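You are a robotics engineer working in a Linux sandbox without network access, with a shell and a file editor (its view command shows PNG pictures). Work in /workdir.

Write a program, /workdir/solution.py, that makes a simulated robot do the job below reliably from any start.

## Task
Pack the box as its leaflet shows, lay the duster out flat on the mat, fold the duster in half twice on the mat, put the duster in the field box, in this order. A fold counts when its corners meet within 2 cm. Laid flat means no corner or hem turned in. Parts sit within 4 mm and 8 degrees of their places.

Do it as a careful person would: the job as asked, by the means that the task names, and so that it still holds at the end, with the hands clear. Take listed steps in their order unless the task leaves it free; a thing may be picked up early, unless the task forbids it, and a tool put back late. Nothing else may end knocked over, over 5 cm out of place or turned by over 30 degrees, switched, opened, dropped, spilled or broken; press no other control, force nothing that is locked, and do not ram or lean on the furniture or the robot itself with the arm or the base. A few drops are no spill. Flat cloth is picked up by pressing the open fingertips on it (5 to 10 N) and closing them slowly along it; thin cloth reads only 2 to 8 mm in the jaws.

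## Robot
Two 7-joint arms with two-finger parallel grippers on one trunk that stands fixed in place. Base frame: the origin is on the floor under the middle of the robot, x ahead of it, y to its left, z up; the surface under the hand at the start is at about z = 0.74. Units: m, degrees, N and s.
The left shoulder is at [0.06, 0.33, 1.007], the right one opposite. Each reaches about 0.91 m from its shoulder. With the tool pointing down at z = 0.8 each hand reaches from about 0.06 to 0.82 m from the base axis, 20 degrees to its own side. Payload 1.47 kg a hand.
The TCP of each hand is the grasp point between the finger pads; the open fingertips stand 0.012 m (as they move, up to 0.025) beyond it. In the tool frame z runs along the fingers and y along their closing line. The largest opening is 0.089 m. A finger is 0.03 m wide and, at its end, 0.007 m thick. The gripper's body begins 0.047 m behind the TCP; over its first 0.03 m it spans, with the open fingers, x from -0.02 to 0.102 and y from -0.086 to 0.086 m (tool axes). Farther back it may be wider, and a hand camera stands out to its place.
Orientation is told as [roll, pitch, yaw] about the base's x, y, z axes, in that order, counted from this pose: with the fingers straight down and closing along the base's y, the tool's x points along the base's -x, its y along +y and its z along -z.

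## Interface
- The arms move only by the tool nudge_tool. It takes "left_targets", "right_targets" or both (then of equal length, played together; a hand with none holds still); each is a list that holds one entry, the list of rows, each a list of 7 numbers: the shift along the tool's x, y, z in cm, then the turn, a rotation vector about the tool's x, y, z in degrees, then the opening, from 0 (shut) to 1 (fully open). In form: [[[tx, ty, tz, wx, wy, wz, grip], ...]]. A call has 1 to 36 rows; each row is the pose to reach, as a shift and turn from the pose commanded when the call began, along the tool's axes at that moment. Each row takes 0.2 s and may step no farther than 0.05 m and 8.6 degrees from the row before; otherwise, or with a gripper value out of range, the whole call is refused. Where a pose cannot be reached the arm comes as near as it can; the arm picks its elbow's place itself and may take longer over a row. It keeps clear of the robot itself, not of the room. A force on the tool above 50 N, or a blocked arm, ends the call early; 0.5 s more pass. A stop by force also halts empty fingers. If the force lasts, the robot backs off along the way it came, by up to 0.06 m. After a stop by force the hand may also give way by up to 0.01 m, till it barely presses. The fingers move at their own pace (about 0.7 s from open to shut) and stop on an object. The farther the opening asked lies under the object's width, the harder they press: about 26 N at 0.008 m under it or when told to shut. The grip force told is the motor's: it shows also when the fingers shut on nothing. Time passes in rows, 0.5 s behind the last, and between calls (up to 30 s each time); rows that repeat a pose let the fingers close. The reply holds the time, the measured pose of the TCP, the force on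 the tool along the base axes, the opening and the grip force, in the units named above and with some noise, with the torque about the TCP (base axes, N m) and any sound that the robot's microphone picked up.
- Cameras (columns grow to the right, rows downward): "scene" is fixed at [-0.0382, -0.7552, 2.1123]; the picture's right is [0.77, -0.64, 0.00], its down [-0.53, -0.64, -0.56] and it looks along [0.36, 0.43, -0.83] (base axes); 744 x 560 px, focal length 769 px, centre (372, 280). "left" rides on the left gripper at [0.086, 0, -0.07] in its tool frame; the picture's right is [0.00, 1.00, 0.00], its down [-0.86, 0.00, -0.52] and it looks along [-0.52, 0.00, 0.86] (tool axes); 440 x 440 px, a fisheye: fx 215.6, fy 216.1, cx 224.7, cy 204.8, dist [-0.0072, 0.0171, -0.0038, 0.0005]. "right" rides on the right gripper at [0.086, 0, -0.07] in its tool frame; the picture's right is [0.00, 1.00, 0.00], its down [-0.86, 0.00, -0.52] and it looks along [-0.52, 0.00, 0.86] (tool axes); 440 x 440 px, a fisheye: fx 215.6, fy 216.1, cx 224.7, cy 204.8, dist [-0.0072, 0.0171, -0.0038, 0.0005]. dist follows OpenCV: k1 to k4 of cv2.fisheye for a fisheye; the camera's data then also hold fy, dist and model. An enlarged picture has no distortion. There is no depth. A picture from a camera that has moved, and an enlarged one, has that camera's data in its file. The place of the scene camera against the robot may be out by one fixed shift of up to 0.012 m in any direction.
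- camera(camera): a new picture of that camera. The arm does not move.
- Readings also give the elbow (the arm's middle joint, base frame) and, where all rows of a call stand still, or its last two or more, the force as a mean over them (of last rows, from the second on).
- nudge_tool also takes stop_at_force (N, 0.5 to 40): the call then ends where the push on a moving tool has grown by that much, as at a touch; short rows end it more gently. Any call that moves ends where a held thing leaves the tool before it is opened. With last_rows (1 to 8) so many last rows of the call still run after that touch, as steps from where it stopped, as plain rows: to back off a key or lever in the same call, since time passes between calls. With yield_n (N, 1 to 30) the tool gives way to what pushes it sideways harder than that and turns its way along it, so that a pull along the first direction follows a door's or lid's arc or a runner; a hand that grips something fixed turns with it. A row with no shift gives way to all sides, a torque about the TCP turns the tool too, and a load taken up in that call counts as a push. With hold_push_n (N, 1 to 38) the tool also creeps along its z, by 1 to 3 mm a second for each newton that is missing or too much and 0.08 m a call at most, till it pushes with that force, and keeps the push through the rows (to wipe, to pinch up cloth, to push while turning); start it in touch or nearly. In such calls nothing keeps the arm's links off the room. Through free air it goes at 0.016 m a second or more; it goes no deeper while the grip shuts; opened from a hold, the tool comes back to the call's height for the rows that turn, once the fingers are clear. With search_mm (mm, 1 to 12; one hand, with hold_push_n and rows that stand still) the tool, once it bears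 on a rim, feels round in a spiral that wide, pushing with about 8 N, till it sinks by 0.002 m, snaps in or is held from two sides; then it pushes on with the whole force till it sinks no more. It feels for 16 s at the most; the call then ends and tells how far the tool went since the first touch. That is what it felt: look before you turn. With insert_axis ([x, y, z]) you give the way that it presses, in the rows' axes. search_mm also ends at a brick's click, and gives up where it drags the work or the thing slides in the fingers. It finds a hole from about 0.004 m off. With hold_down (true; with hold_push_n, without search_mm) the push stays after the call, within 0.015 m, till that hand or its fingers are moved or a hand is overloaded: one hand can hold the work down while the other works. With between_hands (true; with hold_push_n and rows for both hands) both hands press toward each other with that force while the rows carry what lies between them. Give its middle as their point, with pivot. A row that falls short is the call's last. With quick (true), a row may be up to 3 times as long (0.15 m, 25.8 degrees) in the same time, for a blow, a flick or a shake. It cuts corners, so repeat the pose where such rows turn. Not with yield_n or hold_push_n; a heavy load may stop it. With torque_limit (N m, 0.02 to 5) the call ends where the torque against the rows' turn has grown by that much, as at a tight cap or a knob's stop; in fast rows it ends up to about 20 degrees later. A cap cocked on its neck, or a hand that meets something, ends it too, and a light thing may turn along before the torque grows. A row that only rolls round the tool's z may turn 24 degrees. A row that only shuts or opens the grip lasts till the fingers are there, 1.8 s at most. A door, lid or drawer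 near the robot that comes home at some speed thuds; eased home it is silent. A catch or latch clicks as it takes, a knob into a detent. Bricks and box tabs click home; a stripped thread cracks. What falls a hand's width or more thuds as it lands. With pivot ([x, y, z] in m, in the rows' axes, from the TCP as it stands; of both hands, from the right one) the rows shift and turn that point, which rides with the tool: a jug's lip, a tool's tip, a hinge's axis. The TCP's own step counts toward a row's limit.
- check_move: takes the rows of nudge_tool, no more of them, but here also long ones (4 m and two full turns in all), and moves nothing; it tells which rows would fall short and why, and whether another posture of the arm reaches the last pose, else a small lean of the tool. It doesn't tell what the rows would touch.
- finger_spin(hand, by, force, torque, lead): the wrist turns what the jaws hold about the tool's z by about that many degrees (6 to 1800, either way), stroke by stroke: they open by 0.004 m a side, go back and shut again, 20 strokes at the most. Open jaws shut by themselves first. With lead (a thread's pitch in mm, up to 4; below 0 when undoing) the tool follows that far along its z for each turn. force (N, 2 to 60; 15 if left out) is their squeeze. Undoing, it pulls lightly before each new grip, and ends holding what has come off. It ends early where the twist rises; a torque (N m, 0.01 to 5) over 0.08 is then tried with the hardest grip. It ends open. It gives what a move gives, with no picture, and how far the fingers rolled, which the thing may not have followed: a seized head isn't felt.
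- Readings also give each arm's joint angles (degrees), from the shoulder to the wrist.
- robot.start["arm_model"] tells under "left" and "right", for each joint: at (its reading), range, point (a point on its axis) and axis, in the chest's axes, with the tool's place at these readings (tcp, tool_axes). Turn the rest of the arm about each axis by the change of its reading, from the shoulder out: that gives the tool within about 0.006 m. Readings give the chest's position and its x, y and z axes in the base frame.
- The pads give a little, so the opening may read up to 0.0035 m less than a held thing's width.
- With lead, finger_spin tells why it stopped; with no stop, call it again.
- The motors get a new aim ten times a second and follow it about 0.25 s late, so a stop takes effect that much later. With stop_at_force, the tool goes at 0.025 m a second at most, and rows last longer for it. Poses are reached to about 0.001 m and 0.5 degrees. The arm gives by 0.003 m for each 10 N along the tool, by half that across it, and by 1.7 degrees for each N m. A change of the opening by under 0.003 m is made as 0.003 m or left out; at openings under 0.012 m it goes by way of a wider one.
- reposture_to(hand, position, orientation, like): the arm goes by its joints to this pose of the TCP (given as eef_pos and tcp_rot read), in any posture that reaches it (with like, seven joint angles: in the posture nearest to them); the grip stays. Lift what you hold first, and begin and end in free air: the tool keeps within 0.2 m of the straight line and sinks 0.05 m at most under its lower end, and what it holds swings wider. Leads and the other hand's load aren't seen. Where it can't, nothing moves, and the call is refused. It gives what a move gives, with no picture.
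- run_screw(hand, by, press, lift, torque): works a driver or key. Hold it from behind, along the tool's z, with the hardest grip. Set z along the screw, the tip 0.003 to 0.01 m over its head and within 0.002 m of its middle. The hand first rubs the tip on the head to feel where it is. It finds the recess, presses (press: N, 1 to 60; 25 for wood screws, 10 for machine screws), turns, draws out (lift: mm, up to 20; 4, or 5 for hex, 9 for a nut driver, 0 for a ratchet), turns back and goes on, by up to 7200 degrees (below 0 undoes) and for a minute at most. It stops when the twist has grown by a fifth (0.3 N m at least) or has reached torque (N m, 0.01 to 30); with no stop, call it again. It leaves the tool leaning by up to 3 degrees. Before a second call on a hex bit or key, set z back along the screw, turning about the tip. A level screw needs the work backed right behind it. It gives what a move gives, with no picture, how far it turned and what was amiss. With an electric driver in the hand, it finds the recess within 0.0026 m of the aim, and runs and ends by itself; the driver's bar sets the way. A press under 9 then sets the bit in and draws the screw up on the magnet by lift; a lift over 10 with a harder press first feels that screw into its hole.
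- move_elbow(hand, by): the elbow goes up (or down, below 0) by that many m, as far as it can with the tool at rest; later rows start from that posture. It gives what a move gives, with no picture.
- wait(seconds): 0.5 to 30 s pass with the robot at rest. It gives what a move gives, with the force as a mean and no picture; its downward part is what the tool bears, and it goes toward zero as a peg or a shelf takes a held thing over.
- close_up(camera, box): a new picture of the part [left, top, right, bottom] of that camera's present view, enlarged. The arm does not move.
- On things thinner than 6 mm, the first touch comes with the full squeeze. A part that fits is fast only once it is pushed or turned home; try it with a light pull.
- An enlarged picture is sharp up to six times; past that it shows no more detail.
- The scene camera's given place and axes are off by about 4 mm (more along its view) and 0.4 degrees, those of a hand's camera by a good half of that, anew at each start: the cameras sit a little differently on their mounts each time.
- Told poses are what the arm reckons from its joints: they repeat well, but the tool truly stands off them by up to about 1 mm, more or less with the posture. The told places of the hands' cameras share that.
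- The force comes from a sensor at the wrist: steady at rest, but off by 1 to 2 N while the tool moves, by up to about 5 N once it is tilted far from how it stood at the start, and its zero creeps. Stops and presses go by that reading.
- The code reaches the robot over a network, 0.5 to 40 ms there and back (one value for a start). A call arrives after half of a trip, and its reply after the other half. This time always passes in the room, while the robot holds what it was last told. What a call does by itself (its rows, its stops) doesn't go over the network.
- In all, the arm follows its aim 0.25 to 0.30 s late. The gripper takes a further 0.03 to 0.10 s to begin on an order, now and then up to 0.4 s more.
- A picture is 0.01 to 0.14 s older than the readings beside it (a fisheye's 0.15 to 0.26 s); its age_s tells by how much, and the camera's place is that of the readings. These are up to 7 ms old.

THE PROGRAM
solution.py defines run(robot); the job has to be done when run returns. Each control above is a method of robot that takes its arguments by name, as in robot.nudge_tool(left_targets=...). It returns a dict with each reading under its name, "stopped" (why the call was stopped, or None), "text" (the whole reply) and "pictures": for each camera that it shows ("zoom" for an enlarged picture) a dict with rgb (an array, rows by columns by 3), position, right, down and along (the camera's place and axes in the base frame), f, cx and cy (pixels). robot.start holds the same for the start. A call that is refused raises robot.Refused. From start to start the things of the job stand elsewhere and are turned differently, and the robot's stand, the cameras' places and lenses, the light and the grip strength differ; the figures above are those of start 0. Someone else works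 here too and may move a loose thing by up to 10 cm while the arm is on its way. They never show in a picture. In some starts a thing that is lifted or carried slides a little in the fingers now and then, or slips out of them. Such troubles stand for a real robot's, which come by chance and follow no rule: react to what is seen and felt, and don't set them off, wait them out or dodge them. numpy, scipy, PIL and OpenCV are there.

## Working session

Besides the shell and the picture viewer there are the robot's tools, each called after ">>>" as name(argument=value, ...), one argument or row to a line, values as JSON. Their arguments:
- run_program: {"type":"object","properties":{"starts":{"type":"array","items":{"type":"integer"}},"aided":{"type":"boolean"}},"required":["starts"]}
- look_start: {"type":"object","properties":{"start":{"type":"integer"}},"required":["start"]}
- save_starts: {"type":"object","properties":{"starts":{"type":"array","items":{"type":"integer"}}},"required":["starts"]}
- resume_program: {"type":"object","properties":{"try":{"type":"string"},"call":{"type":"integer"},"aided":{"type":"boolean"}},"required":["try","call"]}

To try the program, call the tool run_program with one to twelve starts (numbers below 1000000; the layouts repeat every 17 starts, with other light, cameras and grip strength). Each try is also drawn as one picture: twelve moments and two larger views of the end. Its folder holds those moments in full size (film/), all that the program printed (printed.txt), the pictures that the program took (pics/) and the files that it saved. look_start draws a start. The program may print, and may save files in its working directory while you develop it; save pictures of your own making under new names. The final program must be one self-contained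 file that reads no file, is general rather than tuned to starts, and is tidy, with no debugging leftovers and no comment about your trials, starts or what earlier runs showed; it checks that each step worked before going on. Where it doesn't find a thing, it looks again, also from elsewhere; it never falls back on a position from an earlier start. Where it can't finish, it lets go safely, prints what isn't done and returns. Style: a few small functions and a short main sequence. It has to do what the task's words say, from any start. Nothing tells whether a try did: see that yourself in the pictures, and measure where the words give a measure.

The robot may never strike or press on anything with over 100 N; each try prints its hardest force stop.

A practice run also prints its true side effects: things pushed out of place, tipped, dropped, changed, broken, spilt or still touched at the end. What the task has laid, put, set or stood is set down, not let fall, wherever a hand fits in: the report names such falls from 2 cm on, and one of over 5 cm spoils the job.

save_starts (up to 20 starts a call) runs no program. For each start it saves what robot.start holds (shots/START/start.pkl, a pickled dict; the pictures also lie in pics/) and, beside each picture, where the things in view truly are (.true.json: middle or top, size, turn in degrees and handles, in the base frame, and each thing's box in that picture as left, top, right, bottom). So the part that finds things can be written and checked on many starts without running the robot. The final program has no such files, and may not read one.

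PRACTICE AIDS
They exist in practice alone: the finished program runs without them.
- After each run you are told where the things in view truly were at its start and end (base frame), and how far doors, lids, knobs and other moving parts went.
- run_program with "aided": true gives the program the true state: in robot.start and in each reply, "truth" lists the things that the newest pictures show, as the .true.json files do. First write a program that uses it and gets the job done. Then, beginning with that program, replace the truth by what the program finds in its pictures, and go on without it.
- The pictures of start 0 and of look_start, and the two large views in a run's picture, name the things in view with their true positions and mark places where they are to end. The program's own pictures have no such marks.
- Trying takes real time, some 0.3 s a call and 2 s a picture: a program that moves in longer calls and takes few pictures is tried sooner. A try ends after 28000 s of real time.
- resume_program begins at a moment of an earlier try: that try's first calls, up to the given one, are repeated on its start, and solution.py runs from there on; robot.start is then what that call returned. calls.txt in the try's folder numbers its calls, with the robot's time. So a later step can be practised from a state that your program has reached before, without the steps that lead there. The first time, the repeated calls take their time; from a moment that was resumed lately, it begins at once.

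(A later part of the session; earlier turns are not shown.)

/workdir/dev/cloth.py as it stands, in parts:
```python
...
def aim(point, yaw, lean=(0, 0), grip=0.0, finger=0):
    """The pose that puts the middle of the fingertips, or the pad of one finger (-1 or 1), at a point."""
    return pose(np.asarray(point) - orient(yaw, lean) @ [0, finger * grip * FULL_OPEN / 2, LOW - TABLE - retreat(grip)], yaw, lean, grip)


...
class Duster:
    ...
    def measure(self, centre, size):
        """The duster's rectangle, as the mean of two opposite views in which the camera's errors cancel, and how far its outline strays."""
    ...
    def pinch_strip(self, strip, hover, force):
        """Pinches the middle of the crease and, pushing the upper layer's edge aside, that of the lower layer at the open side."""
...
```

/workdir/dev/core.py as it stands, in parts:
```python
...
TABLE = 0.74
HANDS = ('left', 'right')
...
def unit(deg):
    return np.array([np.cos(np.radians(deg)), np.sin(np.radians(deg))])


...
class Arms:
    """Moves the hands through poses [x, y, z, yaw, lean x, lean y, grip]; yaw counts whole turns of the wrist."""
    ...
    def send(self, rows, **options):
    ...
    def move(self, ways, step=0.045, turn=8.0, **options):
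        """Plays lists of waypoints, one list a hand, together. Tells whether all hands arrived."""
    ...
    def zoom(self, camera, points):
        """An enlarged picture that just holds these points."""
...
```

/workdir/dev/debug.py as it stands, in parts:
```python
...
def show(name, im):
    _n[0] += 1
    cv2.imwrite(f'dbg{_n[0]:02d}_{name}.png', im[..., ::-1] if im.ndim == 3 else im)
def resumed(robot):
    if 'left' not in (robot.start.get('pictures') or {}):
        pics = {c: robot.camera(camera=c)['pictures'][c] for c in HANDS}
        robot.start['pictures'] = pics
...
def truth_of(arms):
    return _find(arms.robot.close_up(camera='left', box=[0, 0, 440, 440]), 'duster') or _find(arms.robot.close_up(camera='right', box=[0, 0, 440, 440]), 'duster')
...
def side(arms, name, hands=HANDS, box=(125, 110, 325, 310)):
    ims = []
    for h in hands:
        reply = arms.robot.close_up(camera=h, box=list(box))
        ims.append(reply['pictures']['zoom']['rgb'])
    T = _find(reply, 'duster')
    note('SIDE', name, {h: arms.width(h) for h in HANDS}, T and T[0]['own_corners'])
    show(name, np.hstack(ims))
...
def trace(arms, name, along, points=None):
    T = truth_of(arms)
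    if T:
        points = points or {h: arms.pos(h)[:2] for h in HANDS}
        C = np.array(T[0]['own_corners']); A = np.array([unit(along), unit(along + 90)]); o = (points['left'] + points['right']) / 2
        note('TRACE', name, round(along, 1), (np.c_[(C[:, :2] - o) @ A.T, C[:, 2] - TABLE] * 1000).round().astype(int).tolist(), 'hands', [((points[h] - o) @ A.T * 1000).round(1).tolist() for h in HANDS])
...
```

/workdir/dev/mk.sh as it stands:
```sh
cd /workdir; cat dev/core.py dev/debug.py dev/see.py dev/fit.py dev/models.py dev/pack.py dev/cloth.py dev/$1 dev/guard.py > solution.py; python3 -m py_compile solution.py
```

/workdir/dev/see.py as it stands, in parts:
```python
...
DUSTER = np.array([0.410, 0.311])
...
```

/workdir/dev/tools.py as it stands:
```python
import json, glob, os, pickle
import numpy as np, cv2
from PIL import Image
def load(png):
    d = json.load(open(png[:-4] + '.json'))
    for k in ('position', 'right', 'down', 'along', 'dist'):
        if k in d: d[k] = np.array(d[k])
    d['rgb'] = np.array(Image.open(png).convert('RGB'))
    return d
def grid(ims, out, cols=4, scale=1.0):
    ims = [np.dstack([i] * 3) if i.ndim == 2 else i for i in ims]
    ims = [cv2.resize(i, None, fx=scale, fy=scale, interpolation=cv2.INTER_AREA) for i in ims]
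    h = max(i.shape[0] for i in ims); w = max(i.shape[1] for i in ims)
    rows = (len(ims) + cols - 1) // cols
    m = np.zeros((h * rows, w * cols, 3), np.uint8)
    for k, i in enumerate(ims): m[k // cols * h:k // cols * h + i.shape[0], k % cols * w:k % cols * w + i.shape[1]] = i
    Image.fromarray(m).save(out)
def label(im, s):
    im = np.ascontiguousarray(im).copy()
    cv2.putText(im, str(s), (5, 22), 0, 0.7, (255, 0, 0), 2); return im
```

```bash
cd /workdir && cat dev/see.py dev/debug.py dev/guard.py dev/tr.sh dev/sum.sh dev/folds.py dev/m2.py dev/main_pack.py
```

```text
# ---------------------------------------------------------------- seeing the duster

DUSTER = np.array([0.410, 0.311])


def yellowness(rgb):
    r, g, b = cv2.split(cv2.GaussianBlur(rgb.astype(np.float32), (0, 0), 0.8))
    return np.where(g > 0.6 * r, (np.minimum(r, g) - b) / (r + g + b + 15), 0).astype(np.float32)


def largest(mask):
    labels, n = ndimage.label(mask)
    return ndimage.binary_fill_holes(labels == 1 + np.argmax(np.bincount(labels.ravel())[1:])) if n else mask


class Rect:
    """A level rectangle: its middle, the bearing of its first side, and its two side lengths."""

    def __init__(self, x, y, angle, length, width):
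        self.centre, self.angle, self.size = np.array([x, y]), angle, np.array([length, width])
        self.axes = np.array([unit(angle), unit(angle + 90)])

    def at(self, a, b):
        """The point at these shares (-1 to 1) of the half sides."""
        return self.centre + (np.array([a, b]) * self.size / 2) @ self.axes

    def outside(self, points):
        """How far the points lie outside the rim; negative inside."""
        return (abs((points - self.centre) @ self.axes.T) - self.size / 2).max(-1)

    def corners(self):
        return np.array([self.at(a, b) for a, b in ((1, 1), (-1, 1), (-1, -1), (1, -1))])


class Outline:
    """The outline of the yellow cloth in a picture, laid on a level plan."""

    def __init__(self, pic, plan, allowed=True):
        self.image = sample(pic, plan.points)
        self.plan = plan
        rough = largest(ndimage.binary_opening((sample(pic, plan.points, yellowness(pic['rgb'])) > 0.13) & allowed, iterations=2))
        if rough.sum() * plan.res ** 2 < 0.003:
            raise Trouble('the duster is not in sight')
        tint = self.image.astype(np.float32) @ np.float32([0.5, 0.5, -1])
        core = ndimage.binary_erosion(rough, iterations=7)
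        level = cv2.GaussianBlur(tint * core, (0, 0), 10) / (cv2.GaussianBlur(np.float32(core), (0, 0), 10) + 1e-6)
        self.mask = largest(core | rough & (tint > 0.5 * level))
        self.area = self.mask.sum() * plan.res ** 2
        self.centre = plan.xy(np.argwhere(self.mask).mean(0)[::-1])
        raw = max(cv2.findContours(self.mask.astype(np.uint8), cv2.RETR_EXTERNAL, cv2.CHAIN_APPROX_NONE)[0], key=len)
        raw = ndimage.gaussian_filter1d(plan.xy(raw[:, 0]), 1.5, axis=0, mode='wrap')
        arc = np.r_[0, np.cumsum(np.linalg.norm(np.diff(raw, axis=0), axis=1))]
        self.rim = np.stack([np.interp(np.arange(0, arc[-1], 0.001), arc, raw[:, i]) for i in (0, 1)], 1)
        if cv2.contourArea(np.float32(self.rim), oriented=True) < 0:
            self.rim = self.rim[::-1]

    def nearest(self, p):
        return self.rim[np.argmin(np.linalg.norm(self.rim - p, axis=1))]

    def tips(self, span=30, widest=135):
        """Convex bends of the outline as (point, inward bearing, angle), sharpest first."""
        ahead, behind = (np.roll(self.rim, -k, 0) - self.rim for k in (span, -span))
        first = np.degrees(np.arctan2(ahead[:, 1], ahead[:, 0]))
        angle = (np.degrees(np.arctan2(behind[:, 1], behind[:, 0])) - first) % 360
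        peaks = np.flatnonzero((angle == ndimage.minimum_filter1d(angle, span + 1, mode='wrap')) & (angle < widest))
        return [(self.rim[i], first[i] + angle[i] / 2, angle[i]) for i in sorted(peaks, key=lambda i: angle[i])]

    def sides(self):
        """Pairs of tips that may end a side of the cloth, as (flaw, first tip, second tip, full length), counterclockwise."""
        tips = [(np.argmin(np.linalg.norm(self.rim - p, axis=1)), p, angle) for p, _, angle in self.tips(widest=150)]
        for (i, p, a), (j, q, b) in itertools.permutations(tips, 2):
            bow = (np.roll(self.rim, -i, 0)[:(j - i) % len(self.rim)] - p) @ unit(bearing(q - p) - 90)
            if 0.24 < dist(p, q) < 0.44 and bow.max() < 0.06:
                length = DUSTER[int(dist(p, q) < 0.335)]
                yield abs(dist(p, q) - length) + 0.5 * bow.max() - 0.3 * bow.min() + 0.0006 * (abs(a - 92) + abs(b - 92)), p, q, length

    def fit(self, size, free=False):
        """The rectangle of this size (if free: of about this size) that the most of the outline follows."""
        rim, trials = self.rim[::4], []
        for angle in range(0, 180, 2):
            axes = np.array([unit(angle), unit(angle + 90)])
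            lo, hi = np.percentile(rim @ axes.T, [4, 96], axis=0) + [size / 2, -size / 2]
            trials += [[*(np.array([a, b]) @ axes), angle, *size] for a in (lo[0], hi[0]) for b in (lo[1], hi[1])]
        start = min(trials, key=lambda t: abs(np.clip(Rect(*t).outside(rim), -0.015, 0.04)).mean())
        n = 5 if free else 3
        best = optimize.least_squares(lambda v: Rect(*v, *start[n:]).outside(rim), start[:n], loss='cauchy',
                                      f_scale=0.003, x_scale=[1, 1, 200, 1, 1][:n]).x
        return Rect(*best, *start[n:])

    def corner_gaps(self, rect):
        return np.array([dist(c, self.nearest(c)) for c in rect.corners()])
import time as _time
np.set_printoptions(precision=3, suppress=True, linewidth=250)
_T0 = _time.time()
_LOG = open('log.txt', 'w')
def _things(r):
    t = r.get('truth')
    return [] if t is None else t['things'] if isinstance(t, dict) else t
def _find(r, name):
    return [t for t in _things(r) if t['name'] == name]
_n = [0]
def note(*w):
    if w[0] == 'sent':
        r = w[1]
        extra = [l[:150] for l in r['text'].split('\n') if not l.startswith(('time_s', 'left_', 'right_', 'chest', 'left joints allow', 'right joints allow', 'stops so far'))]
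        s = f"  [{_time.time()-_T0:.0f}s sim {r['time_s']}] {w[2]} rows " + ' | '.join(f"{h[0]} {r[h+'_eef_pos']} {r[h+'_tcp_rot']} F {r[h+'_force']} w {r[h+'_gripper_width']} e {np.round(r[h+'_elbow'],2).tolist()} q7 {r[h+'_joint angles'][6]:.0f}" for h in HANDS) + (f'\n  NOTE {extra}' if extra else '')
    elif w[0] == 'picture':
        d = _find(w[1], 'duster')
        s = "  picture" + (f" TRUTH {d[0]['own_corners']} open {d[0]['lies_open']} top {d[0]['top_z']}" if d else '')
    else:
        s = ' '.join(str(v) for v in w)
    _LOG.write(s + '\n'); _LOG.flush()
def show(name, im):
    _n[0] += 1
    cv2.imwrite(f'dbg{_n[0]:02d}_{name}.png', im[..., ::-1] if im.ndim == 3 else im)
def resumed(robot):
    if 'left' not in (robot.start.get('pictures') or {}):
        pics = {c: robot.camera(camera=c)['pictures'][c] for c in HANDS}
        robot.start['pictures'] = pics
def jaws(arms, h, name, r=0.045):
    A = arms.axes(h); p = arms.pos(h)
    pts = [p + A @ [0, b * r, 0.015 + c * r] for b in (-1, 1) for c in (-1, 1)]
    cam = lens(arms, h); uv = project(cam, np.array([p + A @ [0, 0, 0.015]]))[0]; k = int(r / 0.12 * 216)
    reply = arms.robot.close_up(camera=h, box=[int(np.clip(v, 0, 440)) for v in (uv[0] - k, uv[1] - k, uv[0] + k, uv[1] + k)])
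    note('picture', reply)
    show(name + h[0], reply['pictures']['zoom']['rgb'])
def spot(arms, h, p, name, r=0.05):
    pic = arms.zoom(h, [[p[0] + a * r, p[1] + b * r, TABLE] for a in (-1, 1) for b in (-1, 1)])
    show(name + h[0], pic['rgb'])
def draw(o, marks=(), rect=None):
    im = o.image.copy()
    px = lambda p: tuple(int(v) for v in ((np.asarray(p[:2]) - o.plan.origin) / o.plan.res)[::-1])
    for p in marks:
        cv2.circle(im, px(p), 7, (255, 0, 0), 2)
    if rect is not None:
        for p in rect.corners():
            cv2.circle(im, px(p), 2, (0, 0, 255), -1)
    return im[::-1, ::-1]
def variant(robot, n, salt=0):
    return int(abs(np.asarray(robot.start['pictures']['scene']['position']).sum()) * 1e4 // (1 + 6 * salt)) % n
def layout(robot):
    T = {0: [0.694, 0.086], 1: [0.592, 0.066], 2: [0.619, 0.193], 3: [0.666, 0.005], 4: [0.688, 0.021], 5: [0.691, 0.079], 6: [0.652, 0.01], 7: [0.58, 0.056], 8: [0.673, 0.103], 9: [0.575, 0.004], 10: [0.607, 0.083], 11: [0.612, 0.044], 13: [0.625, 0.031], 14: [0.607, 0.072], 15: [0.614, 0.017], 16: [0.622, 0.074]}
    c = _find(robot.start, 'duster')[0]['centre'][:2]
    return min(T, key=lambda k: dist(T[k], c))
def truth_of(arms):
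    return _find(arms.robot.close_up(camera='left', box=[0, 0, 440, 440]), 'duster') or _find(arms.robot.close_up(camera='right', box=[0, 0, 440, 440]), 'duster')
def report(d, o, rect, name):
    C = sorted(rect.corners(), key=lambda c: (c[0] < rect.centre[0], c[1] < rect.centre[1]))
    show(name, draw(o, rect=rect)[40:640, 60:660])
    T = truth_of(d.arms)
    note('REPORT', name, round(d.arms.state['time_s']), 's share', round(o.area / DUSTER.prod(), 3), 'off', round(1000 * abs(rect.outside(o.rim)).max()), 'gaps', [round(1000 * dist(c, o.nearest(c))) for c in C],
         *(('true', [round(1000 * min(dist(c, t[:2]) for t in T[0]['own_corners'])) - 6 for c in C], T[0]['lies_open'], T[0]['top_z']) if T else ()))
def meet(arms, name, rect=None):
    T = truth_of(arms)
    if T:
        C = np.array(T[0]['own_corners']); D = np.linalg.norm(C[:, None] - C, axis=2) * 1000
        note('STAGE', name, round(arms.state['time_s']), 's', *(() if rect is None else (rect.size.round(3),)), 'd', sorted(int(v) for v in D[np.triu_indices(4, 1)] if v < 200), 'top', T[0]['top_z'], 'open', T[0]['lies_open'])
        note('corners', name, C.tolist())
def side(arms, name, hands=HANDS, box=(125, 110, 325, 310)):
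    ims = []
    for h in hands:
        reply = arms.robot.close_up(camera=h, box=list(box))
        ims.append(reply['pictures']['zoom']['rgb'])
    T = _find(reply, 'duster')
    note('SIDE', name, {h: arms.width(h) for h in HANDS}, T and T[0]['own_corners'])
    show(name, np.hstack(ims))
import pickle as _pickle
_KEPT = []
_LAST = [[]]
_note0 = note
def note(*w):
    if w[0] == 'picture':
        _LAST[0] = _things(w[1])
    _note0(*w)
def keep(name, pic, arms):
    _KEPT.append(dict(name=name, pic={k: v for k, v in pic.items() if not (isinstance(v, np.ndarray) and v.ndim == 2)}, pos=arms.pos('right'), axes=arms.axes('right'), width=arms.width('right'), things=_LAST[0], time=arms.state['time_s']))
    _pickle.dump(_KEPT, open('data.pkl', 'wb'))
def truth_near(kind, place):
    T = [t for t in _LAST[0] if t['name'] == kind.name]
    if not T:
        return None
    c = put(place, [0, 0, kind.size[2] / 2])
    t = min(T, key=lambda t: dist(t['centre'], c))
    return 'true-est', np.round((t['centre'] - c) * 1000, 1).tolist(), 'yaw', 0 if kind.round else round(wrap(t['yaw'] - bearing(place[:, 0]), 180 if kind is PACK else 360), 1), 'tilt', t['tilt']
def trace(arms, name, along, points=None):
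    T = truth_of(arms)
    if T:
        points = points or {h: arms.pos(h)[:2] for h in HANDS}
        C = np.array(T[0]['own_corners']); A = np.array([unit(along), unit(along + 90)]); o = (points['left'] + points['right']) / 2
        note('TRACE', name, round(along, 1), (np.c_[(C[:, :2] - o) @ A.T, C[:, 2] - TABLE] * 1000).round().astype(int).tolist(), 'hands', [((points[h] - o) @ A.T * 1000).round(1).tolist() for h in HANDS])
def study(d, packet):
    corner = packet.rect.at(1, -1)
    for yaw in (90, 140):
        d.arms.aim_camera({'right': pose([*(corner - 0.0 * unit(yaw + 180)), 0.85], yaw, grip=1), 'left': d.parked('left')})
        keep('corner', d.arms.zoom('right', square(corner, (0.045, 0.045))), d.arms)
        show('corner', _KEPT[-1]['pic']['rgb'])


_run = run
def run(robot):
    try:
        _run(robot)
    except Exception:
        import traceback
        note(traceback.format_exc())
        print('EXC', traceback.format_exc().strip().split('\n')[-1][:100])
cd /workdir; date +%T; for r in "$@"; do for d in runs/$r*; do echo "$d $(grep -oE '^  \[[0-9]+s sim [0-9.]+' $d/log.txt | sed -n '1p;$p' | tr '\n' ' ')"; grep -E '^(TRACE|widths|TROUBLE|Trace)' $d/log.txt | sed 's/ hands.*//; s/, /,/g; s/TRACE //' | cut -c1-120; done; done; python3 dev/folds.py "$@"
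# usage: sum.sh run
for d in $(ls -d runs/$1_start* | sort -t t -k3 -n); do echo "== ${d##*start}: $(grep -E '^(FLAT|TROUBLE|STAGE|hang|widths|REPORT|HOLD|stretched)' $d/log.txt | sed -E "s/widths //; s/'left': /L/; s/'right': /R/; s/0\.00([0-9]+)/\1/g; s/FLAT\? /@F/; s/REPORT /@/; s/STAGE /@/; s/VARIANT /V/; s/share //; s/, /,/g; s/hang (0\.[0-9]{2}).*/h\1/; s/TROUBLE/!!/; s/stretched [0-9.]* /s/; s/HOLD/H/; s/[{}]//g" | tr '\n' ' ' | sed 's/@/\n  /g')"; done | cut -c1-220
import sys,glob,re,ast,numpy as np
def table(path):
    out=[]; along=15; size=[0,0]; stray=0
    for l in open(path):
        if l.startswith('MEASURE'):
            m=re.match(r'MEASURE \[(.*?)\] \[(.*?)\] (\S+) stray (\S+)',l); size=[float(v) for v in m[2].split()]; along=float(m[3]); stray=float(m[4]); cen=[float(v) for v in m[1].split()]
        if l.startswith('corners'):
            name=l.split()[1]; C=np.array(ast.literal_eval(l[l.index('[['):]))
            D=np.linalg.norm(C[:,None]-C,axis=2)
            a=np.radians(along if name!='stowed' else 90); A=np.array([[np.cos(a),np.sin(a)],[-np.sin(a),np.cos(a)]])
            U=np.c_[C[:,:2]@A.T,C[:,2]]*1000
            if D.max()>0.2:
                pr=[(i,j) for i in range(4) for j in range(i+1,4) if D[i,j]<0.1]
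                s=' '.join(str((U[j]-U[i] if C[j,2]>C[i,2] else U[i]-U[j]).round().astype(int).tolist()).replace(' ','') for i,j in sorted(pr,key=lambda p:C[p[0],0]))
                out.append(f'{name}1 {size[0]*1000:.0f}x{size[1]*1000:.0f} s{stray*1000:.0f} a{along:.0f} {s}')
            else:
                R=(U-[*U.mean(0)[:2],741]).round().astype(int)
                out.append(f'{name} {size[0]*1000:.0f}x{size[1]*1000:.0f} s{stray*1000:.0f} max {D.max()*1000:.0f} '+str(R.tolist()).replace(' ',''))
    return out
for run in sys.argv[1:]:
    for d in sorted(glob.glob(f'/workdir/runs/{run}_start*'),key=lambda d:int(d.split('start')[-1])):
        try: t=table(d+'/log.txt')
        except Exception as e: t=[repr(e)]
        if t: print(d.split('/')[-1].replace('start',''),' | '.join(t))
import sys,glob,re
sys.path.insert(0,'/workdir/dev')
from tools import *
# usage: m2.py runs(comma) pattern size cols
ims=[]
for r in sys.argv[1].split(','):
    for f in sorted(glob.glob(f'/workdir/runs/{r}*/dbg*.png')):
        if re.search(sys.argv[2],f.split('/')[-1]):
            a=np.array(Image.open(f).convert('RGB'))
            parts=np.split(a,2,1) if a.shape[1]==2*a.shape[0] else [a]
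            ims+=[label(np.ascontiguousarray(cv2.resize(p,(int(sys.argv[3]),)*2,interpolation=cv2.INTER_AREA)),f"{r} {f.split('/')[-1][3:-4]}") for p in parts]
grid(ims,'/workdir/tmp/m.png',int(sys.argv[4]),1.0)


CAP = 190
def run(robot):
    arms = Arms(robot)
    mat = locate_mat(arms)
    note('MAT', mat)
    arms.move({'left': [Duster(arms, mat).parked('left')]}, quick=True)
    p = Packer(arms, mat)
    p.pack()
    print('packed', p.packed)
```

```bash
cd /workdir && sh dev/tr.sh 069 070 071 072 073 2>&1 | cut -c1-260 | head -80; ls runs | tail -12
```

```text
19:39:52
runs/069_start1   [5s sim 201.6   [120s sim 237.6 
strip 12.6 [[-211,-60,8],[-208,-59,6],[208,-61,1],[202,-58,13]]
pinch2 12.6 [[-191,-63,8],[-189,-61,6],[192,-55,1],[185,-52,14]]
widths {'left': 0.0051,'right': 0.0024}
hang2 12.6 [[-18,-74,18],[-2,-64,3],[3,-40,4],[21,-45,19]]
runs/070_start7   [6s sim 186.1   [128s sim 226.8 
strip 12.2 [[212,-56,4],[200,-58,2],[-210,-62,5],[-204,-57,1]]
pinch2 12.2 [[194,-59,4],[181,-60,2],[-190,-62,5],[-187,-56,1]]
widths {'left': 0.002,'right': 0.002}
hang2 12.2 [[-4,-60,1],[3,-50,9],[-21,-59,6],[-6,-58,4]]
runs/071_start1   [5s sim 201.6   [137s sim 237.3 
strip 12.6 [[-211,-51,8],[-208,-49,6],[208,-51,1],[202,-49,13]]
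pinch2 12.6 [[-191,-55,8],[-190,-52,5],[190,-51,1],[174,-51,15]]
widths {'left': 0.0044,'right': 0.0041}
hang2 12.6 [[-17,-53,4],[-11,-48,3],[-5,-28,1],[22,-17,19]]
runs/072_start7   [5s sim 186.1   [125s sim 225.5 
strip 12.2 [[212,-46,4],[200,-49,2],[-210,-53,5],[-204,-47,1]]
pinch2 12.2 [[195,-49,4],[182,-51,1],[-191,-54,5],[-187,-48,1]]
widths {'left': 0.002,'right': 0.0041}
hang2 12.2 [[1,-56,1],[6,-46,13],[-15,-51,2],[-3,-50,2]]
runs/073_start1   [5s sim 201.6   [290s sim 267.2 
strip 12.6 [[-211,-51,8],[-208,-49,6],[208,-51,1],[202,-49,13]]
pinch2 12.6 [[-191,-54,8],[-190,-52,6],[193,-52,1],[185,-48,14]]
widths {'left': 0.0044,'right': 0.0024}
hang2 12.6 [[-18,-69,40],[13,-53,23],[21,-55,21],[33,-64,49]]
pressed 8.3 [[-25,-3,1],[-1,15,1],[4,13,3],[-16,3,3]]
free 8.3 [[-25,-3,1],[-1,15,1],[3,12,2],[-19,6,17]]
pressed 8.3 [[-24,-4,1],[-1,16,1],[5,12,3],[-16,3,3]]
free 8.3 [[-25,-3,1],[-1,16,1],[4,13,2],[-19,6,18]]
pressed 8.3 [[-22,-3,1],[1,17,1],[7,13,3],[-13,4,3]]
free 8.3 [[-24,-4,1],[0,16,1],[5,12,2],[-17,5,17]]
069_1 fold 209x170 s12 max 42 [[-13,-24,0],[8,-1,0],[7,13,2],[-2,12,14]]
070_7 fold 206x155 s4 max 14 [[7,-7,2],[-1,4,5],[-6,-2,0],[0,4,1]]
071_1 fold 210x158 s5 max 24 [[-3,-6,0],[2,-3,0],[9,1,2],[-8,8,16]]
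072_7 fold 206x155 s5 max 26 [[8,-4,4],[1,3,11],[4,-3,4],[-14,4,15]]
073_1 fold 216x161 s9 max 33 [[-15,-11,0],[9,9,0],[14,5,1],[-8,-2,15]]
065_start4
065_start6
065_start7
065_start8
066_start1
067_start7
068_start7
069_start1
070_start7
071_start1
072_start7
073_start1
```

```bash
cd /workdir && ls runs/070_start7 runs/073_start1 | tr '\n' ' '; python3 dev/m2.py 070,073,071 'pinched|hang|04_measure|05_measure' 380 5; python3 dev/folds.py 065 | cut -c1-330
```

```text
runs/070_start7: calls.txt data.pkl dbg01_measure.png dbg02_in.png dbg03_pinched.png dbg04_hang.png dbg05_measure.png film film.png log.txt pics printed.txt solution.py  runs/073_start1: calls.txt data.pkl dbg01_measure.png dbg02_in.png dbg03_pinched.png dbg04_hang.png dbg05_measure.png dbg06_free.png dbg07_free.png dbg08_free.png film film.png log.txt pics printed.txt solution.py 065_0 fold1 417x157 s3 a12 [-3,0,2] [-8,0,6] | fold 217x165 s11 max 50 [[-13,-11,0],[-16,-12,9],[23,17,1],[6,6,11]] | stowed 217x165 s11 max 22 [[-4,-8,6],[4,-4,11],[10,8,10],[-10,4,19]]
065_1 fold1 415x157 s3 a12 [-2,-2,2] [-7,2,12] | fold 213x162 s9 max 38 [[-18,-18,0],[8,9,0],[12,6,1],[-2,3,16]] | stowed 213x162 s9 max 26 [[-9,-14,6],[8,2,6],[9,4,11],[-7,8,20]]
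065_2 fold1 419x158 s4 a12 [-3,1,4] [-13,8,5] | fold 216x161 s7 max 29 [[-12,-8,0],[9,12,0],[13,-2,0],[-10,-2,5]] | stowed 216x161 s7 max 26 [[-6,-11,6],[10,3,6],[4,-3,6],[-10,12,17]]
065_3 fold1 413x156 s9 a12 [-2,0,6] [-6,-1,13] | fold 212x160 s5 max 21 [[-9,-7,0],[5,9,0],[8,0,1],[-4,-3,15]] | stowed 212x160 s5 max 21 [[-7,-8,6],[6,8,6],[5,-2,7],[-3,2,22]]
065_4 fold1 419x156 s4 a12 [-6,-2,9] [-7,-3,6] | fold 209x160 s5 max 21 [[4,-7,8],[4,10,8],[-7,-6,0],[-2,3,6]] | stowed 209x160 s5 max 21 [[2,-8,10],[4,12,10],[-8,-4,6],[2,0,7]]
065_7 fold1 414x155 s7 a12 [-6,-6,4] [12,3,2] | fold 212x161 s9 max 48 [[20,-12,0],[4,-9,5],[-23,9,0],[-2,12,0]] | stowed 212x161 s9 max 40 [[15,-3,10],[-24,-13,6],[1,4,6],[7,11,11]]
065_11 fold1 421x157 s3 a13 [-7,-4,1] [-7,-2,1] | fold 217x165 s8 max 25 [[8,-6,0],[-2,-11,11],[-3,4,2],[-3,13,12]] | stowed 217x165 s8 max 21 [[10,1,11],[-4,2,15],[-10,-9,10],[4,5,6]]
065_14 fold1 414x155 s8 a12 [-3,1,8] [-14,-2,1] | fold1 389x156 s9 a13 [-2,-1,8] [-13,-3,1] | fold 210x157 s5 max 22 [[-9,-10,0],[7,4,0],[10,1,2],[-8,5,6]] | stowed 210x157 s5 max 17 [[-2,-5,6],[4,1,6],[6,-2,8],[-8,6,12]]
065_15 fold1 418x155 s5 a12 [-7,-2,1] [-11,5,14] | fold 213x161 s12 max 26 [[-6,5,0],[3,4,0],[10,-9,6],[-7,0,24]] | stowed 213x161 s12 max 36 [[-10,-13,9],[3,0,6],[9,-1,18],[-2,14,31]]
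```

View /workdir/tmp/m.png

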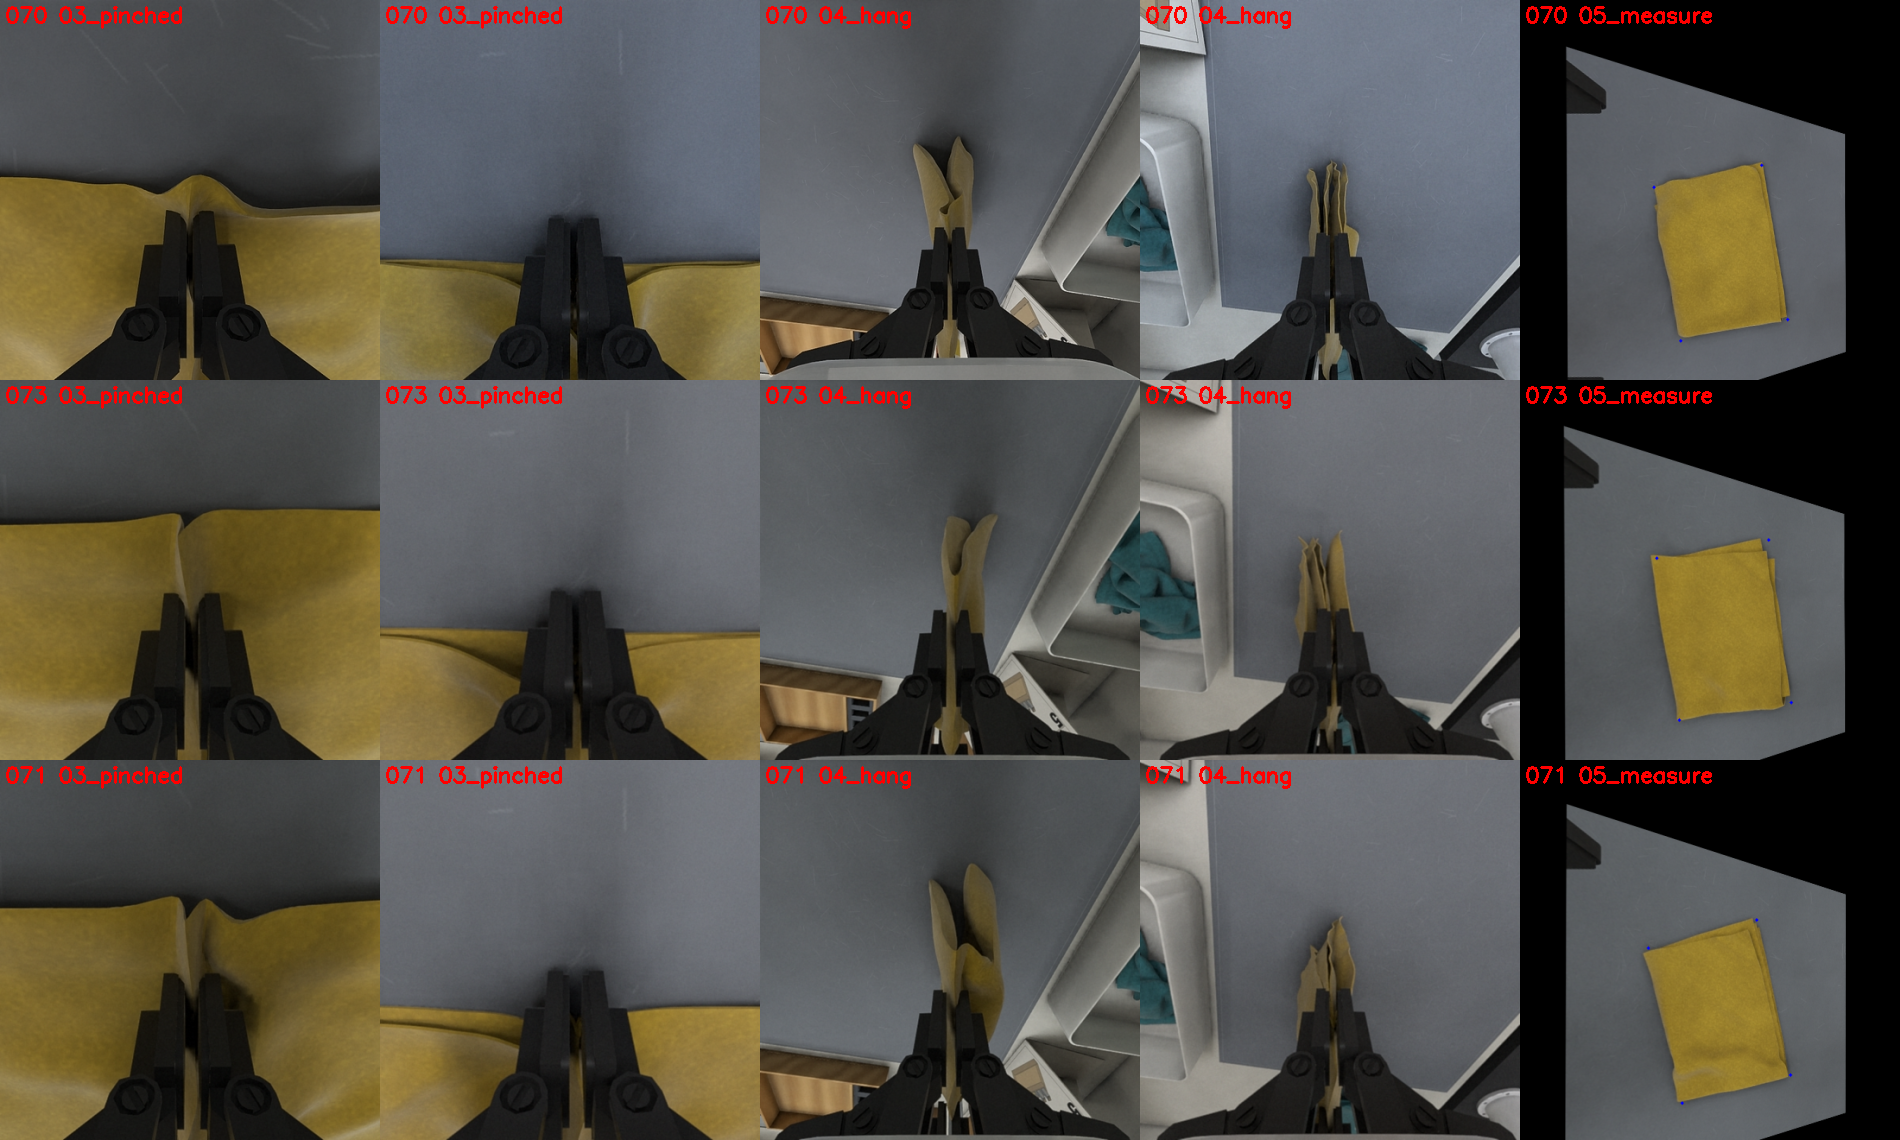

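```bash
cd /workdir && for r in 038 039 040 041 042 043 044 045 046 047 048 049 050 051 052 053 054 063 064 065; do for d in runs/${r}_start*; do [ -f $d/log.txt ] || continue; s=$(grep -E '^(widths|STAGE fold|VARIANT)' $d/log.txt | sed -E "s/widths //; s/'left': /L/; s/'right': /R/; s/0\.00([0-9]+)/\1/g; s/[{},]//g; s/STAGE //; s/ top .*//; s/[0-9]+ s //; s/\[0\.[0-9. ]*\] d//" | tail -n 7 | tr '\n' '|'); echo "$s" | grep -q 'fold' && echo "${d#runs/} $s" | cut -c1-200; done; done | head -90
```

```text
038_start13 L28 R28|fold  [4 6]|L28|fold  [5 24 24 24 28 32]|R48|
039_start4 L27 R4|L52 R36|fold  [7 53 61 144 178 183]|
042_start4 L4|fold  [5 15 18 27 31 44]|
044_start4 L32|fold  [32 56 84]|
045_start4 L24|fold  [17 20 22 30 36 50]|
046_start4 L8|fold  [12 12 19 40 52 58]|
047_start4 L2|fold  [12 14 15 19 20 23]|
049_start4 fold  [8 13 14 20 28 31]|
051_start4 fold  [8 9 11 14 15 22]|
054_start4 fold  [5 9]|fold  [7 10 13 14 15 20]|
065_start0 L27 R32|L27 R27|fold  [3 10]|L35 R45|fold  [9 23 27 27 46 49]|R47|4|
065_start1 L2 R27|L24 R24|fold  [3 13]|L51 R37|fold  [4 19 20 31 37 38]|R65|27|
065_start11 L27 R76|L24 R24|fold  [6 7]|L76 R36|fold  [13 15 15 17 24 25]|R68|36|
065_start14 fold  [8 13]|L4 R0.0|fold  [8 13]|L76 R36|fold  [4 15 15 18 21 22]|R6|36|
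065_start15 L31 R27|L23 R31|fold  [6 18]|L2 R31|fold  [9 16 21 24 26 26]|R39|35|
065_start2 L23 R23|L29 R43|fold  [5 15]|L49 R23|fold  [8 15 23 24 25 29]|R81|32|
065_start3 L27|L27 R27|fold  [6 14]|L35 R32|fold  [9 16 18 18 20 20]|R59|41|
065_start4 R27|L24 R32|fold  [9 10]|L48 R2|fold  [9 12 12 13 17 21]|R44|36|
065_start7 L24 R24|L24 R24|fold  [9 12]|L85 R2|fold  [16 21 22 32 32 47]|R95|37|
```

```bash
cd /workdir && cat > dev/x30.py <<'EOF'


CAP, INSET, LAP, PULL = 999, 0.045, 0.011, 0.006
def run(robot):
    resumed(robot)
    arms = Arms(robot)
    mat = np.array([0.482, 0.024])
    d = Duster(arms, mat)
    C = np.array(truth_of(arms)[0]['own_corners'])
    strip = d.measure(C[:, :2].mean(0) + 0.077 * unit(102), DUSTER * [1.01, 0.51])
    nips = d.pinch_strip(strip, 0.002, 7)
    V = unit(strip.along + 90)
    spots = {'left': nips['left'].point, 'right': nips['right'].point - PULL * V}
    def at(z=0.235, dz=0, dv=0, tl=0, tr=0):
        return {'left': aim([*spots['left'], TABLE + z], nips['left'].yaw, tl * V), 'right': aim([*(spots['right'] + dv * V), TABLE + z + dz], nips['right'].yaw, tr * V)}
    arms.move({h: [at(0.09)[h], at()[h]] for h in HANDS}, step=0.028)
    def peek(name):
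        trace(arms, name, strip.along)
        pic = arms.zoom('scene', [[*(strip.rect.centre + [a * 0.1, b * 0.1]), z] for a in (-1, 1) for b in (-1, 1) for z in (0.76, 1.0)])
        show(name, pic['rgb'])
    peek('base')
    for name, kw in (('up', dict(dz=0.02)), ('down', dict(dz=-0.02)), ('back', {}), ('near', dict(dv=0.012)), ('far', dict(dv=-0.005)), ('tl', dict(tl=-15)), ('tr', dict(tr=20)), ('back', {})):
        arms.move({h: [q] * 2 for h, q in at(**kw).items()}, step=0.02)
        trace(arms, name, strip.along)
    arms.send({h: [at(0.3)[h], at(0.235)[h], at(0.3)[h], at(0.235)[h], at(0.235)[h], at(0.235)[h]] for h in HANDS}, quick=True)
    peek('shaken')
    side(arms, 'hang', box=(90, 60, 360, 330))
EOF
sh dev/mk.sh x30.py
```

```text
(no output)
```

>>> resume_program(
  try="065_start1",
  call=110,
  aided=true,
)

```text
start 1: the program ran to its end; ended at 230 s after 24 calls; force stops 0; side effects: pit cloth is still touched; picture: runs/074_start1/film.png
truly, at the start (base frame, m): flight pack middle [0.572, -0.334, 0.795], turned -120.0 degrees; flight pack middle [0.675, -0.358, 0.795], turned 35.0 degrees; glue bottle middle [0.562, -0.432, 0.791], turned 102.0 degrees; propeller tube middle [0.646, -0.458, 0.807], turned 151.0 degrees; cell checker middle [0.619, -0.533, 0.778], turned 120.0 degrees; duster middle [0.592, 0.066, 0.761], its own corners [[0.542, 0.159, 0.741], [0.497, 0.099, 0.747], [0.696, -0.058, 0.741], [0.589, 0.12, 0.749]], 20% lying open; mat top [0.482, 0.024, 0.74], turned -90.0 degrees; field box top [0.343, -0.421, 0.746], turned -90.0 degrees; charging chart middle [0.243, -0.764, 0.873], turned 0.0 degrees; field box middle [0.375, -0.421, 0.763], turned -90.0 degrees
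truly, at the end (base frame, m): flight pack middle [0.572, -0.334, 0.795], turned -120.0 degrees; flight pack middle [0.675, -0.358, 0.795], turned 35.0 degrees; glue bottle middle [0.562, -0.432, 0.791], turned 102.0 degrees; propeller tube middle [0.646, -0.458, 0.807], turned 151.0 degrees; cell checker middle [0.619, -0.533, 0.778], turned 120.0 degrees; duster middle [0.461, 0.015, 0.885], its own corners [[0.459, -0.078, 0.79], [0.482, -0.06, 0.78], [0.483, -0.038, 0.777], [0.5, -0.029, 0.795]], 8% lying open; mat top [0.482, 0.024, 0.74], turned -90.0 degrees; field box top [0.343, -0.421, 0.746], turned -90.0 degrees; field box middle [0.375, -0.421, 0.763], turned -90.0 degrees
EXC KeyError: 'scene'
```

```bash
cd /workdir && sh dev/tr.sh 074; grep -E 'sim' runs/074*/log.txt | tail -11 | cut -c1-250; python3 dev/m2.py 074 'pinched|hang|base|shaken' 600 3
```

```text
19:47:52
runs/074_start1   [5s sim 201.6   [115s sim 230.0 
strip 12.6 [[-211,-51,8],[-208,-50,6],[208,-52,1],[202,-49,13]]
pinch2 12.6 [[-192,-53,8],[-190,-51,6],[190,-49,1],[184,-45,14]]
widths {'left': 0.0044,'right': 0.0041}
base 12.6 [[-20,-63,50],[7,-51,40],[12,-29,37],[31,-24,55]]
Traceback (most recent call last):
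```

View /workdir/tmp/m.png

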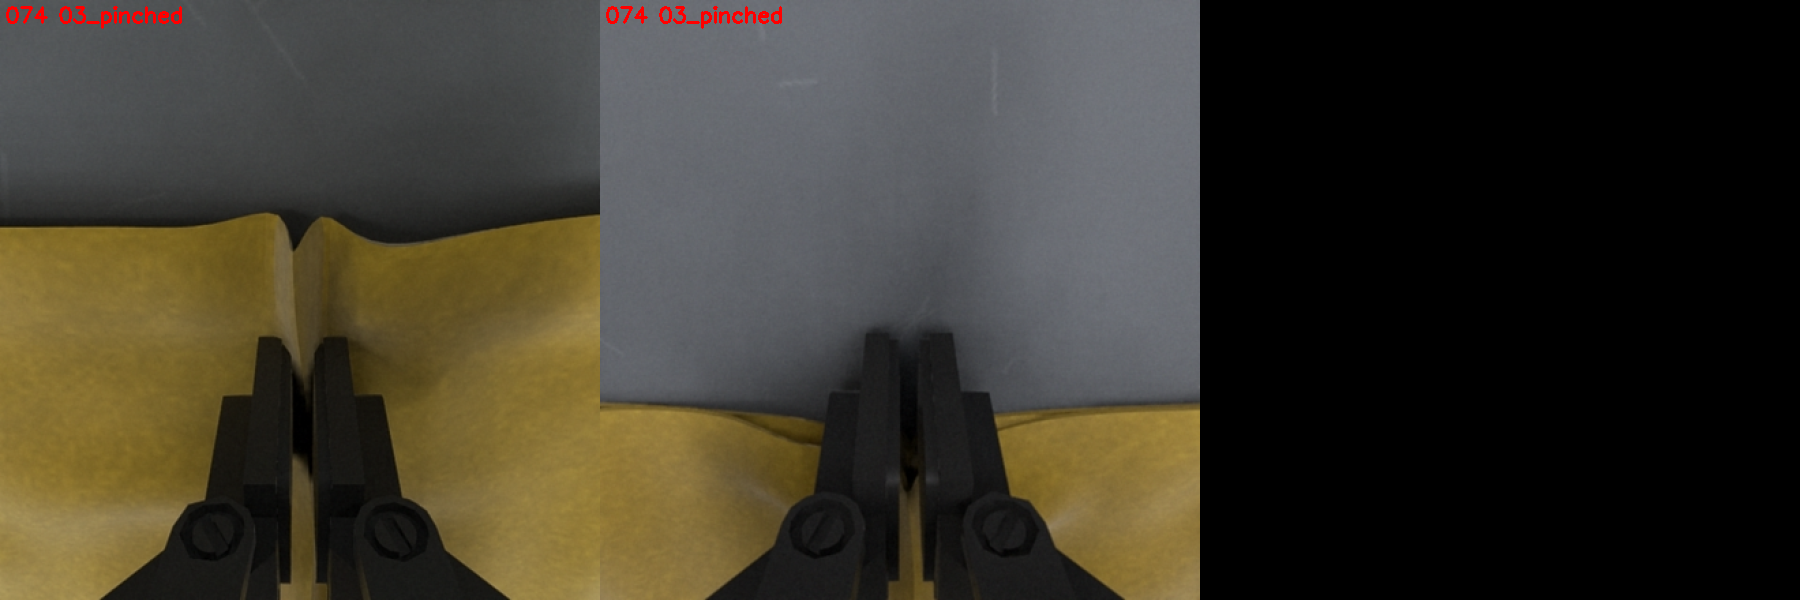

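```bash
cd /workdir && sed -i "s/for c in HANDS}\$/for c in HANDS}/; s/pics = {c: robot.camera(camera=c)\['pictures'\]\[c\] for c in HANDS}/pics = {c: robot.camera(camera=c)['pictures'][c] for c in (*HANDS, 'scene')}/" dev/debug.py && grep -n 'pics = ' dev/debug.py && sh dev/mk.sh x30.py
```

```text
27:        pics = {c: robot.camera(camera=c)['pictures'][c] for c in (*HANDS, 'scene')}
```

>>> resume_program(
  try="065_start1",
  call=110,
  aided=true,
)

```text
start 1: the program ran to its end; ended at 242 s after 47 calls; force stops 0; side effects: pit cloth is still touched; picture: runs/075_start1/film.png
truly, at the start (base frame, m): flight pack middle [0.572, -0.334, 0.795], turned -120.0 degrees; flight pack middle [0.675, -0.358, 0.795], turned 35.0 degrees; glue bottle middle [0.562, -0.432, 0.791], turned 102.0 degrees; propeller tube middle [0.646, -0.458, 0.807], turned 151.0 degrees; cell checker middle [0.619, -0.533, 0.778], turned 120.0 degrees; duster middle [0.592, 0.066, 0.761], its own corners [[0.542, 0.159, 0.741], [0.497, 0.099, 0.747], [0.696, -0.058, 0.741], [0.589, 0.12, 0.749]], 20% lying open; mat top [0.482, 0.024, 0.74], turned -90.0 degrees; field box top [0.343, -0.421, 0.746], turned -90.0 degrees; charging chart middle [0.243, -0.764, 0.873], turned 0.0 degrees; field box middle [0.375, -0.421, 0.763], turned -90.0 degrees
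truly, at the end (base frame, m): flight pack middle [0.572, -0.334, 0.795], turned -120.0 degrees; flight pack middle [0.675, -0.358, 0.795], turned 35.0 degrees; glue bottle middle [0.562, -0.432, 0.791], turned 102.0 degrees; propeller tube middle [0.646, -0.458, 0.807], turned 151.0 degrees; cell checker middle [0.619, -0.533, 0.778], turned 120.0 degrees; duster middle [0.46, 0.01, 0.881], its own corners [[0.45, -0.062, 0.783], [0.469, -0.065, 0.781], [0.475, -0.068, 0.78], [0.49, -0.047, 0.783]], 6% lying open; mat top [0.482, 0.024, 0.74], turned -90.0 degrees; field box top [0.343, -0.421, 0.746], turned -90.0 degrees; field box middle [0.375, -0.421, 0.763], turned -90.0 degrees
```

```bash
cd /workdir && sh dev/tr.sh 075; grep -E 'sim' runs/075*/log.txt | tail -10 | sed -E 's/ e \[[^]]*\] q7 [-0-9]+//g' | cut -c1-250; python3 dev/m2.py 075 'pinched|hang|base|shaken' 600 3
```

```text
19:53:03
runs/075_start1   [8s sim 201.6   [240s sim 241.7 
strip 12.6 [[-211,-51,8],[-208,-49,6],[208,-51,1],[202,-49,13]]
pinch2 12.6 [[-192,-52,8],[-190,-50,6],[193,-53,1],[185,-49,14]]
widths {'left': 0.0044,'right': 0.0031}
base 12.6 [[-32,-65,53],[-6,-53,37],[0,-52,35],[16,-58,57]]
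up 12.6 [[-30,-85,78],[-17,-76,65],[-11,-76,62],[10,-77,79]]
down 12.6 [[-23,-33,35],[-4,-29,25],[1,-32,24],[17,-32,39]]
back 12.6 [[-26,-59,51],[-15,-51,40],[-9,-53,38],[8,-53,55]]
near 12.6 [[-35,-60,55],[-17,-53,42],[-9,-53,40],[3,-55,56]]
far 12.6 [[-29,-60,53],[-13,-53,42],[-6,-53,39],[9,-54,56]]
tl 12.6 [[-26,-54,53],[-8,-50,41],[0,-54,40],[20,-59,57]]
tr 12.6 [[-32,-55,53],[-15,-59,51],[-9,-59,47],[12,-43,51]]
back 12.6 [[-26,-48,45],[-8,-58,43],[-2,-61,42],[17,-39,45]]
shaken 12.6 [[-26,-45,43],[-7,-52,41],[-2,-55,40],[17,-39,43]]
  [146s sim 230.1] 10 rows l [0.4521, 0.0475, 0.9953] [-0.2, 0.1, -77.2] F [0.2, -2.6, -0.3] w 0.0044 | r [0.4788, -0.0725, 0.9947] [0.4, 0.4, 102.6] F [-0.3, 2.9, -0.7] w 0.0024
  [158s sim 231.3] 3 rows l [0.4521, 0.0471, 1.0011] [0.0, -0.2, -77.9] F [1.1, -3.8, 0.9] w 0.0044 | r [0.4778, -0.0716, 1.0182] [0.0, -0.1, 102.6] F [-1.2, 4.3, -1.6] w 0.0024
  [168s sim 232.4] 3 rows l [0.452, 0.0483, 0.9969] [-0.2, 0.5, -77.4] F [0.9, -3.4, -1.1] w 0.0044 | r [0.4802, -0.0725, 0.981] [-0.1, -0.2, 102.7] F [-1.3, 3.6, 0.6] w 0.0024
  [176s sim 233.4] 2 rows l [0.4526, 0.0483, 0.9996] [0.2, -0.2, -77.1] F [0.4, -2.3, -0.4] w 0.0044 | r [0.4778, -0.0729, 0.9981] [0.0, -0.1, 102.6] F [-0.6, 2.2, -0.3] w 0.0024
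  [185s sim 234.3] 2 rows l [0.4506, 0.0472, 0.9982] [-0.2, 0.1, -77.6] F [-0.1, -0.3, -0.3] w 0.0044 | r [0.4767, -0.0614, 0.9988] [0.0, 0.0, 102.5] F [-0.1, 0.0, -0.1] w 0.0024
  [195s sim 235.3] 2 rows l [0.4519, 0.0461, 0.9999] [0.3, -0.4, -77.2] F [0.7, -3.5, 0.2] w 0.0044 | r [0.4788, -0.0753, 0.999] [-0.1, -0.2, 102.7] F [-0.8, 3.6, -0.3] w 0.0024
  [203s sim 236.4] 3 rows l [0.4505, 0.0544, 0.9985] [0.0, -14.7, -77.8] F [1.0, -3.6, -0.2] w 0.0044 | r [0.4785, -0.0717, 0.9985] [0.3, 0.1, 102.8] F [-1.1, 3.7, 0.0] w 0.0024
  [213s sim 237.8] 4 rows l [0.4521, 0.0476, 0.9987] [-0.2, 0.1, -77.0] F [0.6, -3.8, 0.1] w 0.0044 | r [0.4802, -0.0808, 0.9972] [-0.2, -19.9, 102.7] F [-0.7, 4.1, -0.8] w 0.002
  [223s sim 239.1] 4 rows l [0.4524, 0.0489, 0.9984] [-0.2, 0.0, -77.6] F [0.4, -1.8, -0.2] w 0.0044 | r [0.48, -0.0736, 1.0001] [-0.1, 0.1, 102.2] F [-0.5, 1.7, 0.0] w 0.002
  [240s sim 241.7] 6 rows l [0.4509, 0.0475, 0.9993] [0.2, -0.2, -77.2] F [0.3, -1.0, -0.6] w 0.0044 | r [0.4781, -0.0727, 0.9977] [0.2, 0.4, 102.7] F [-0.5, 1.1, 0.1] w 0.002
```

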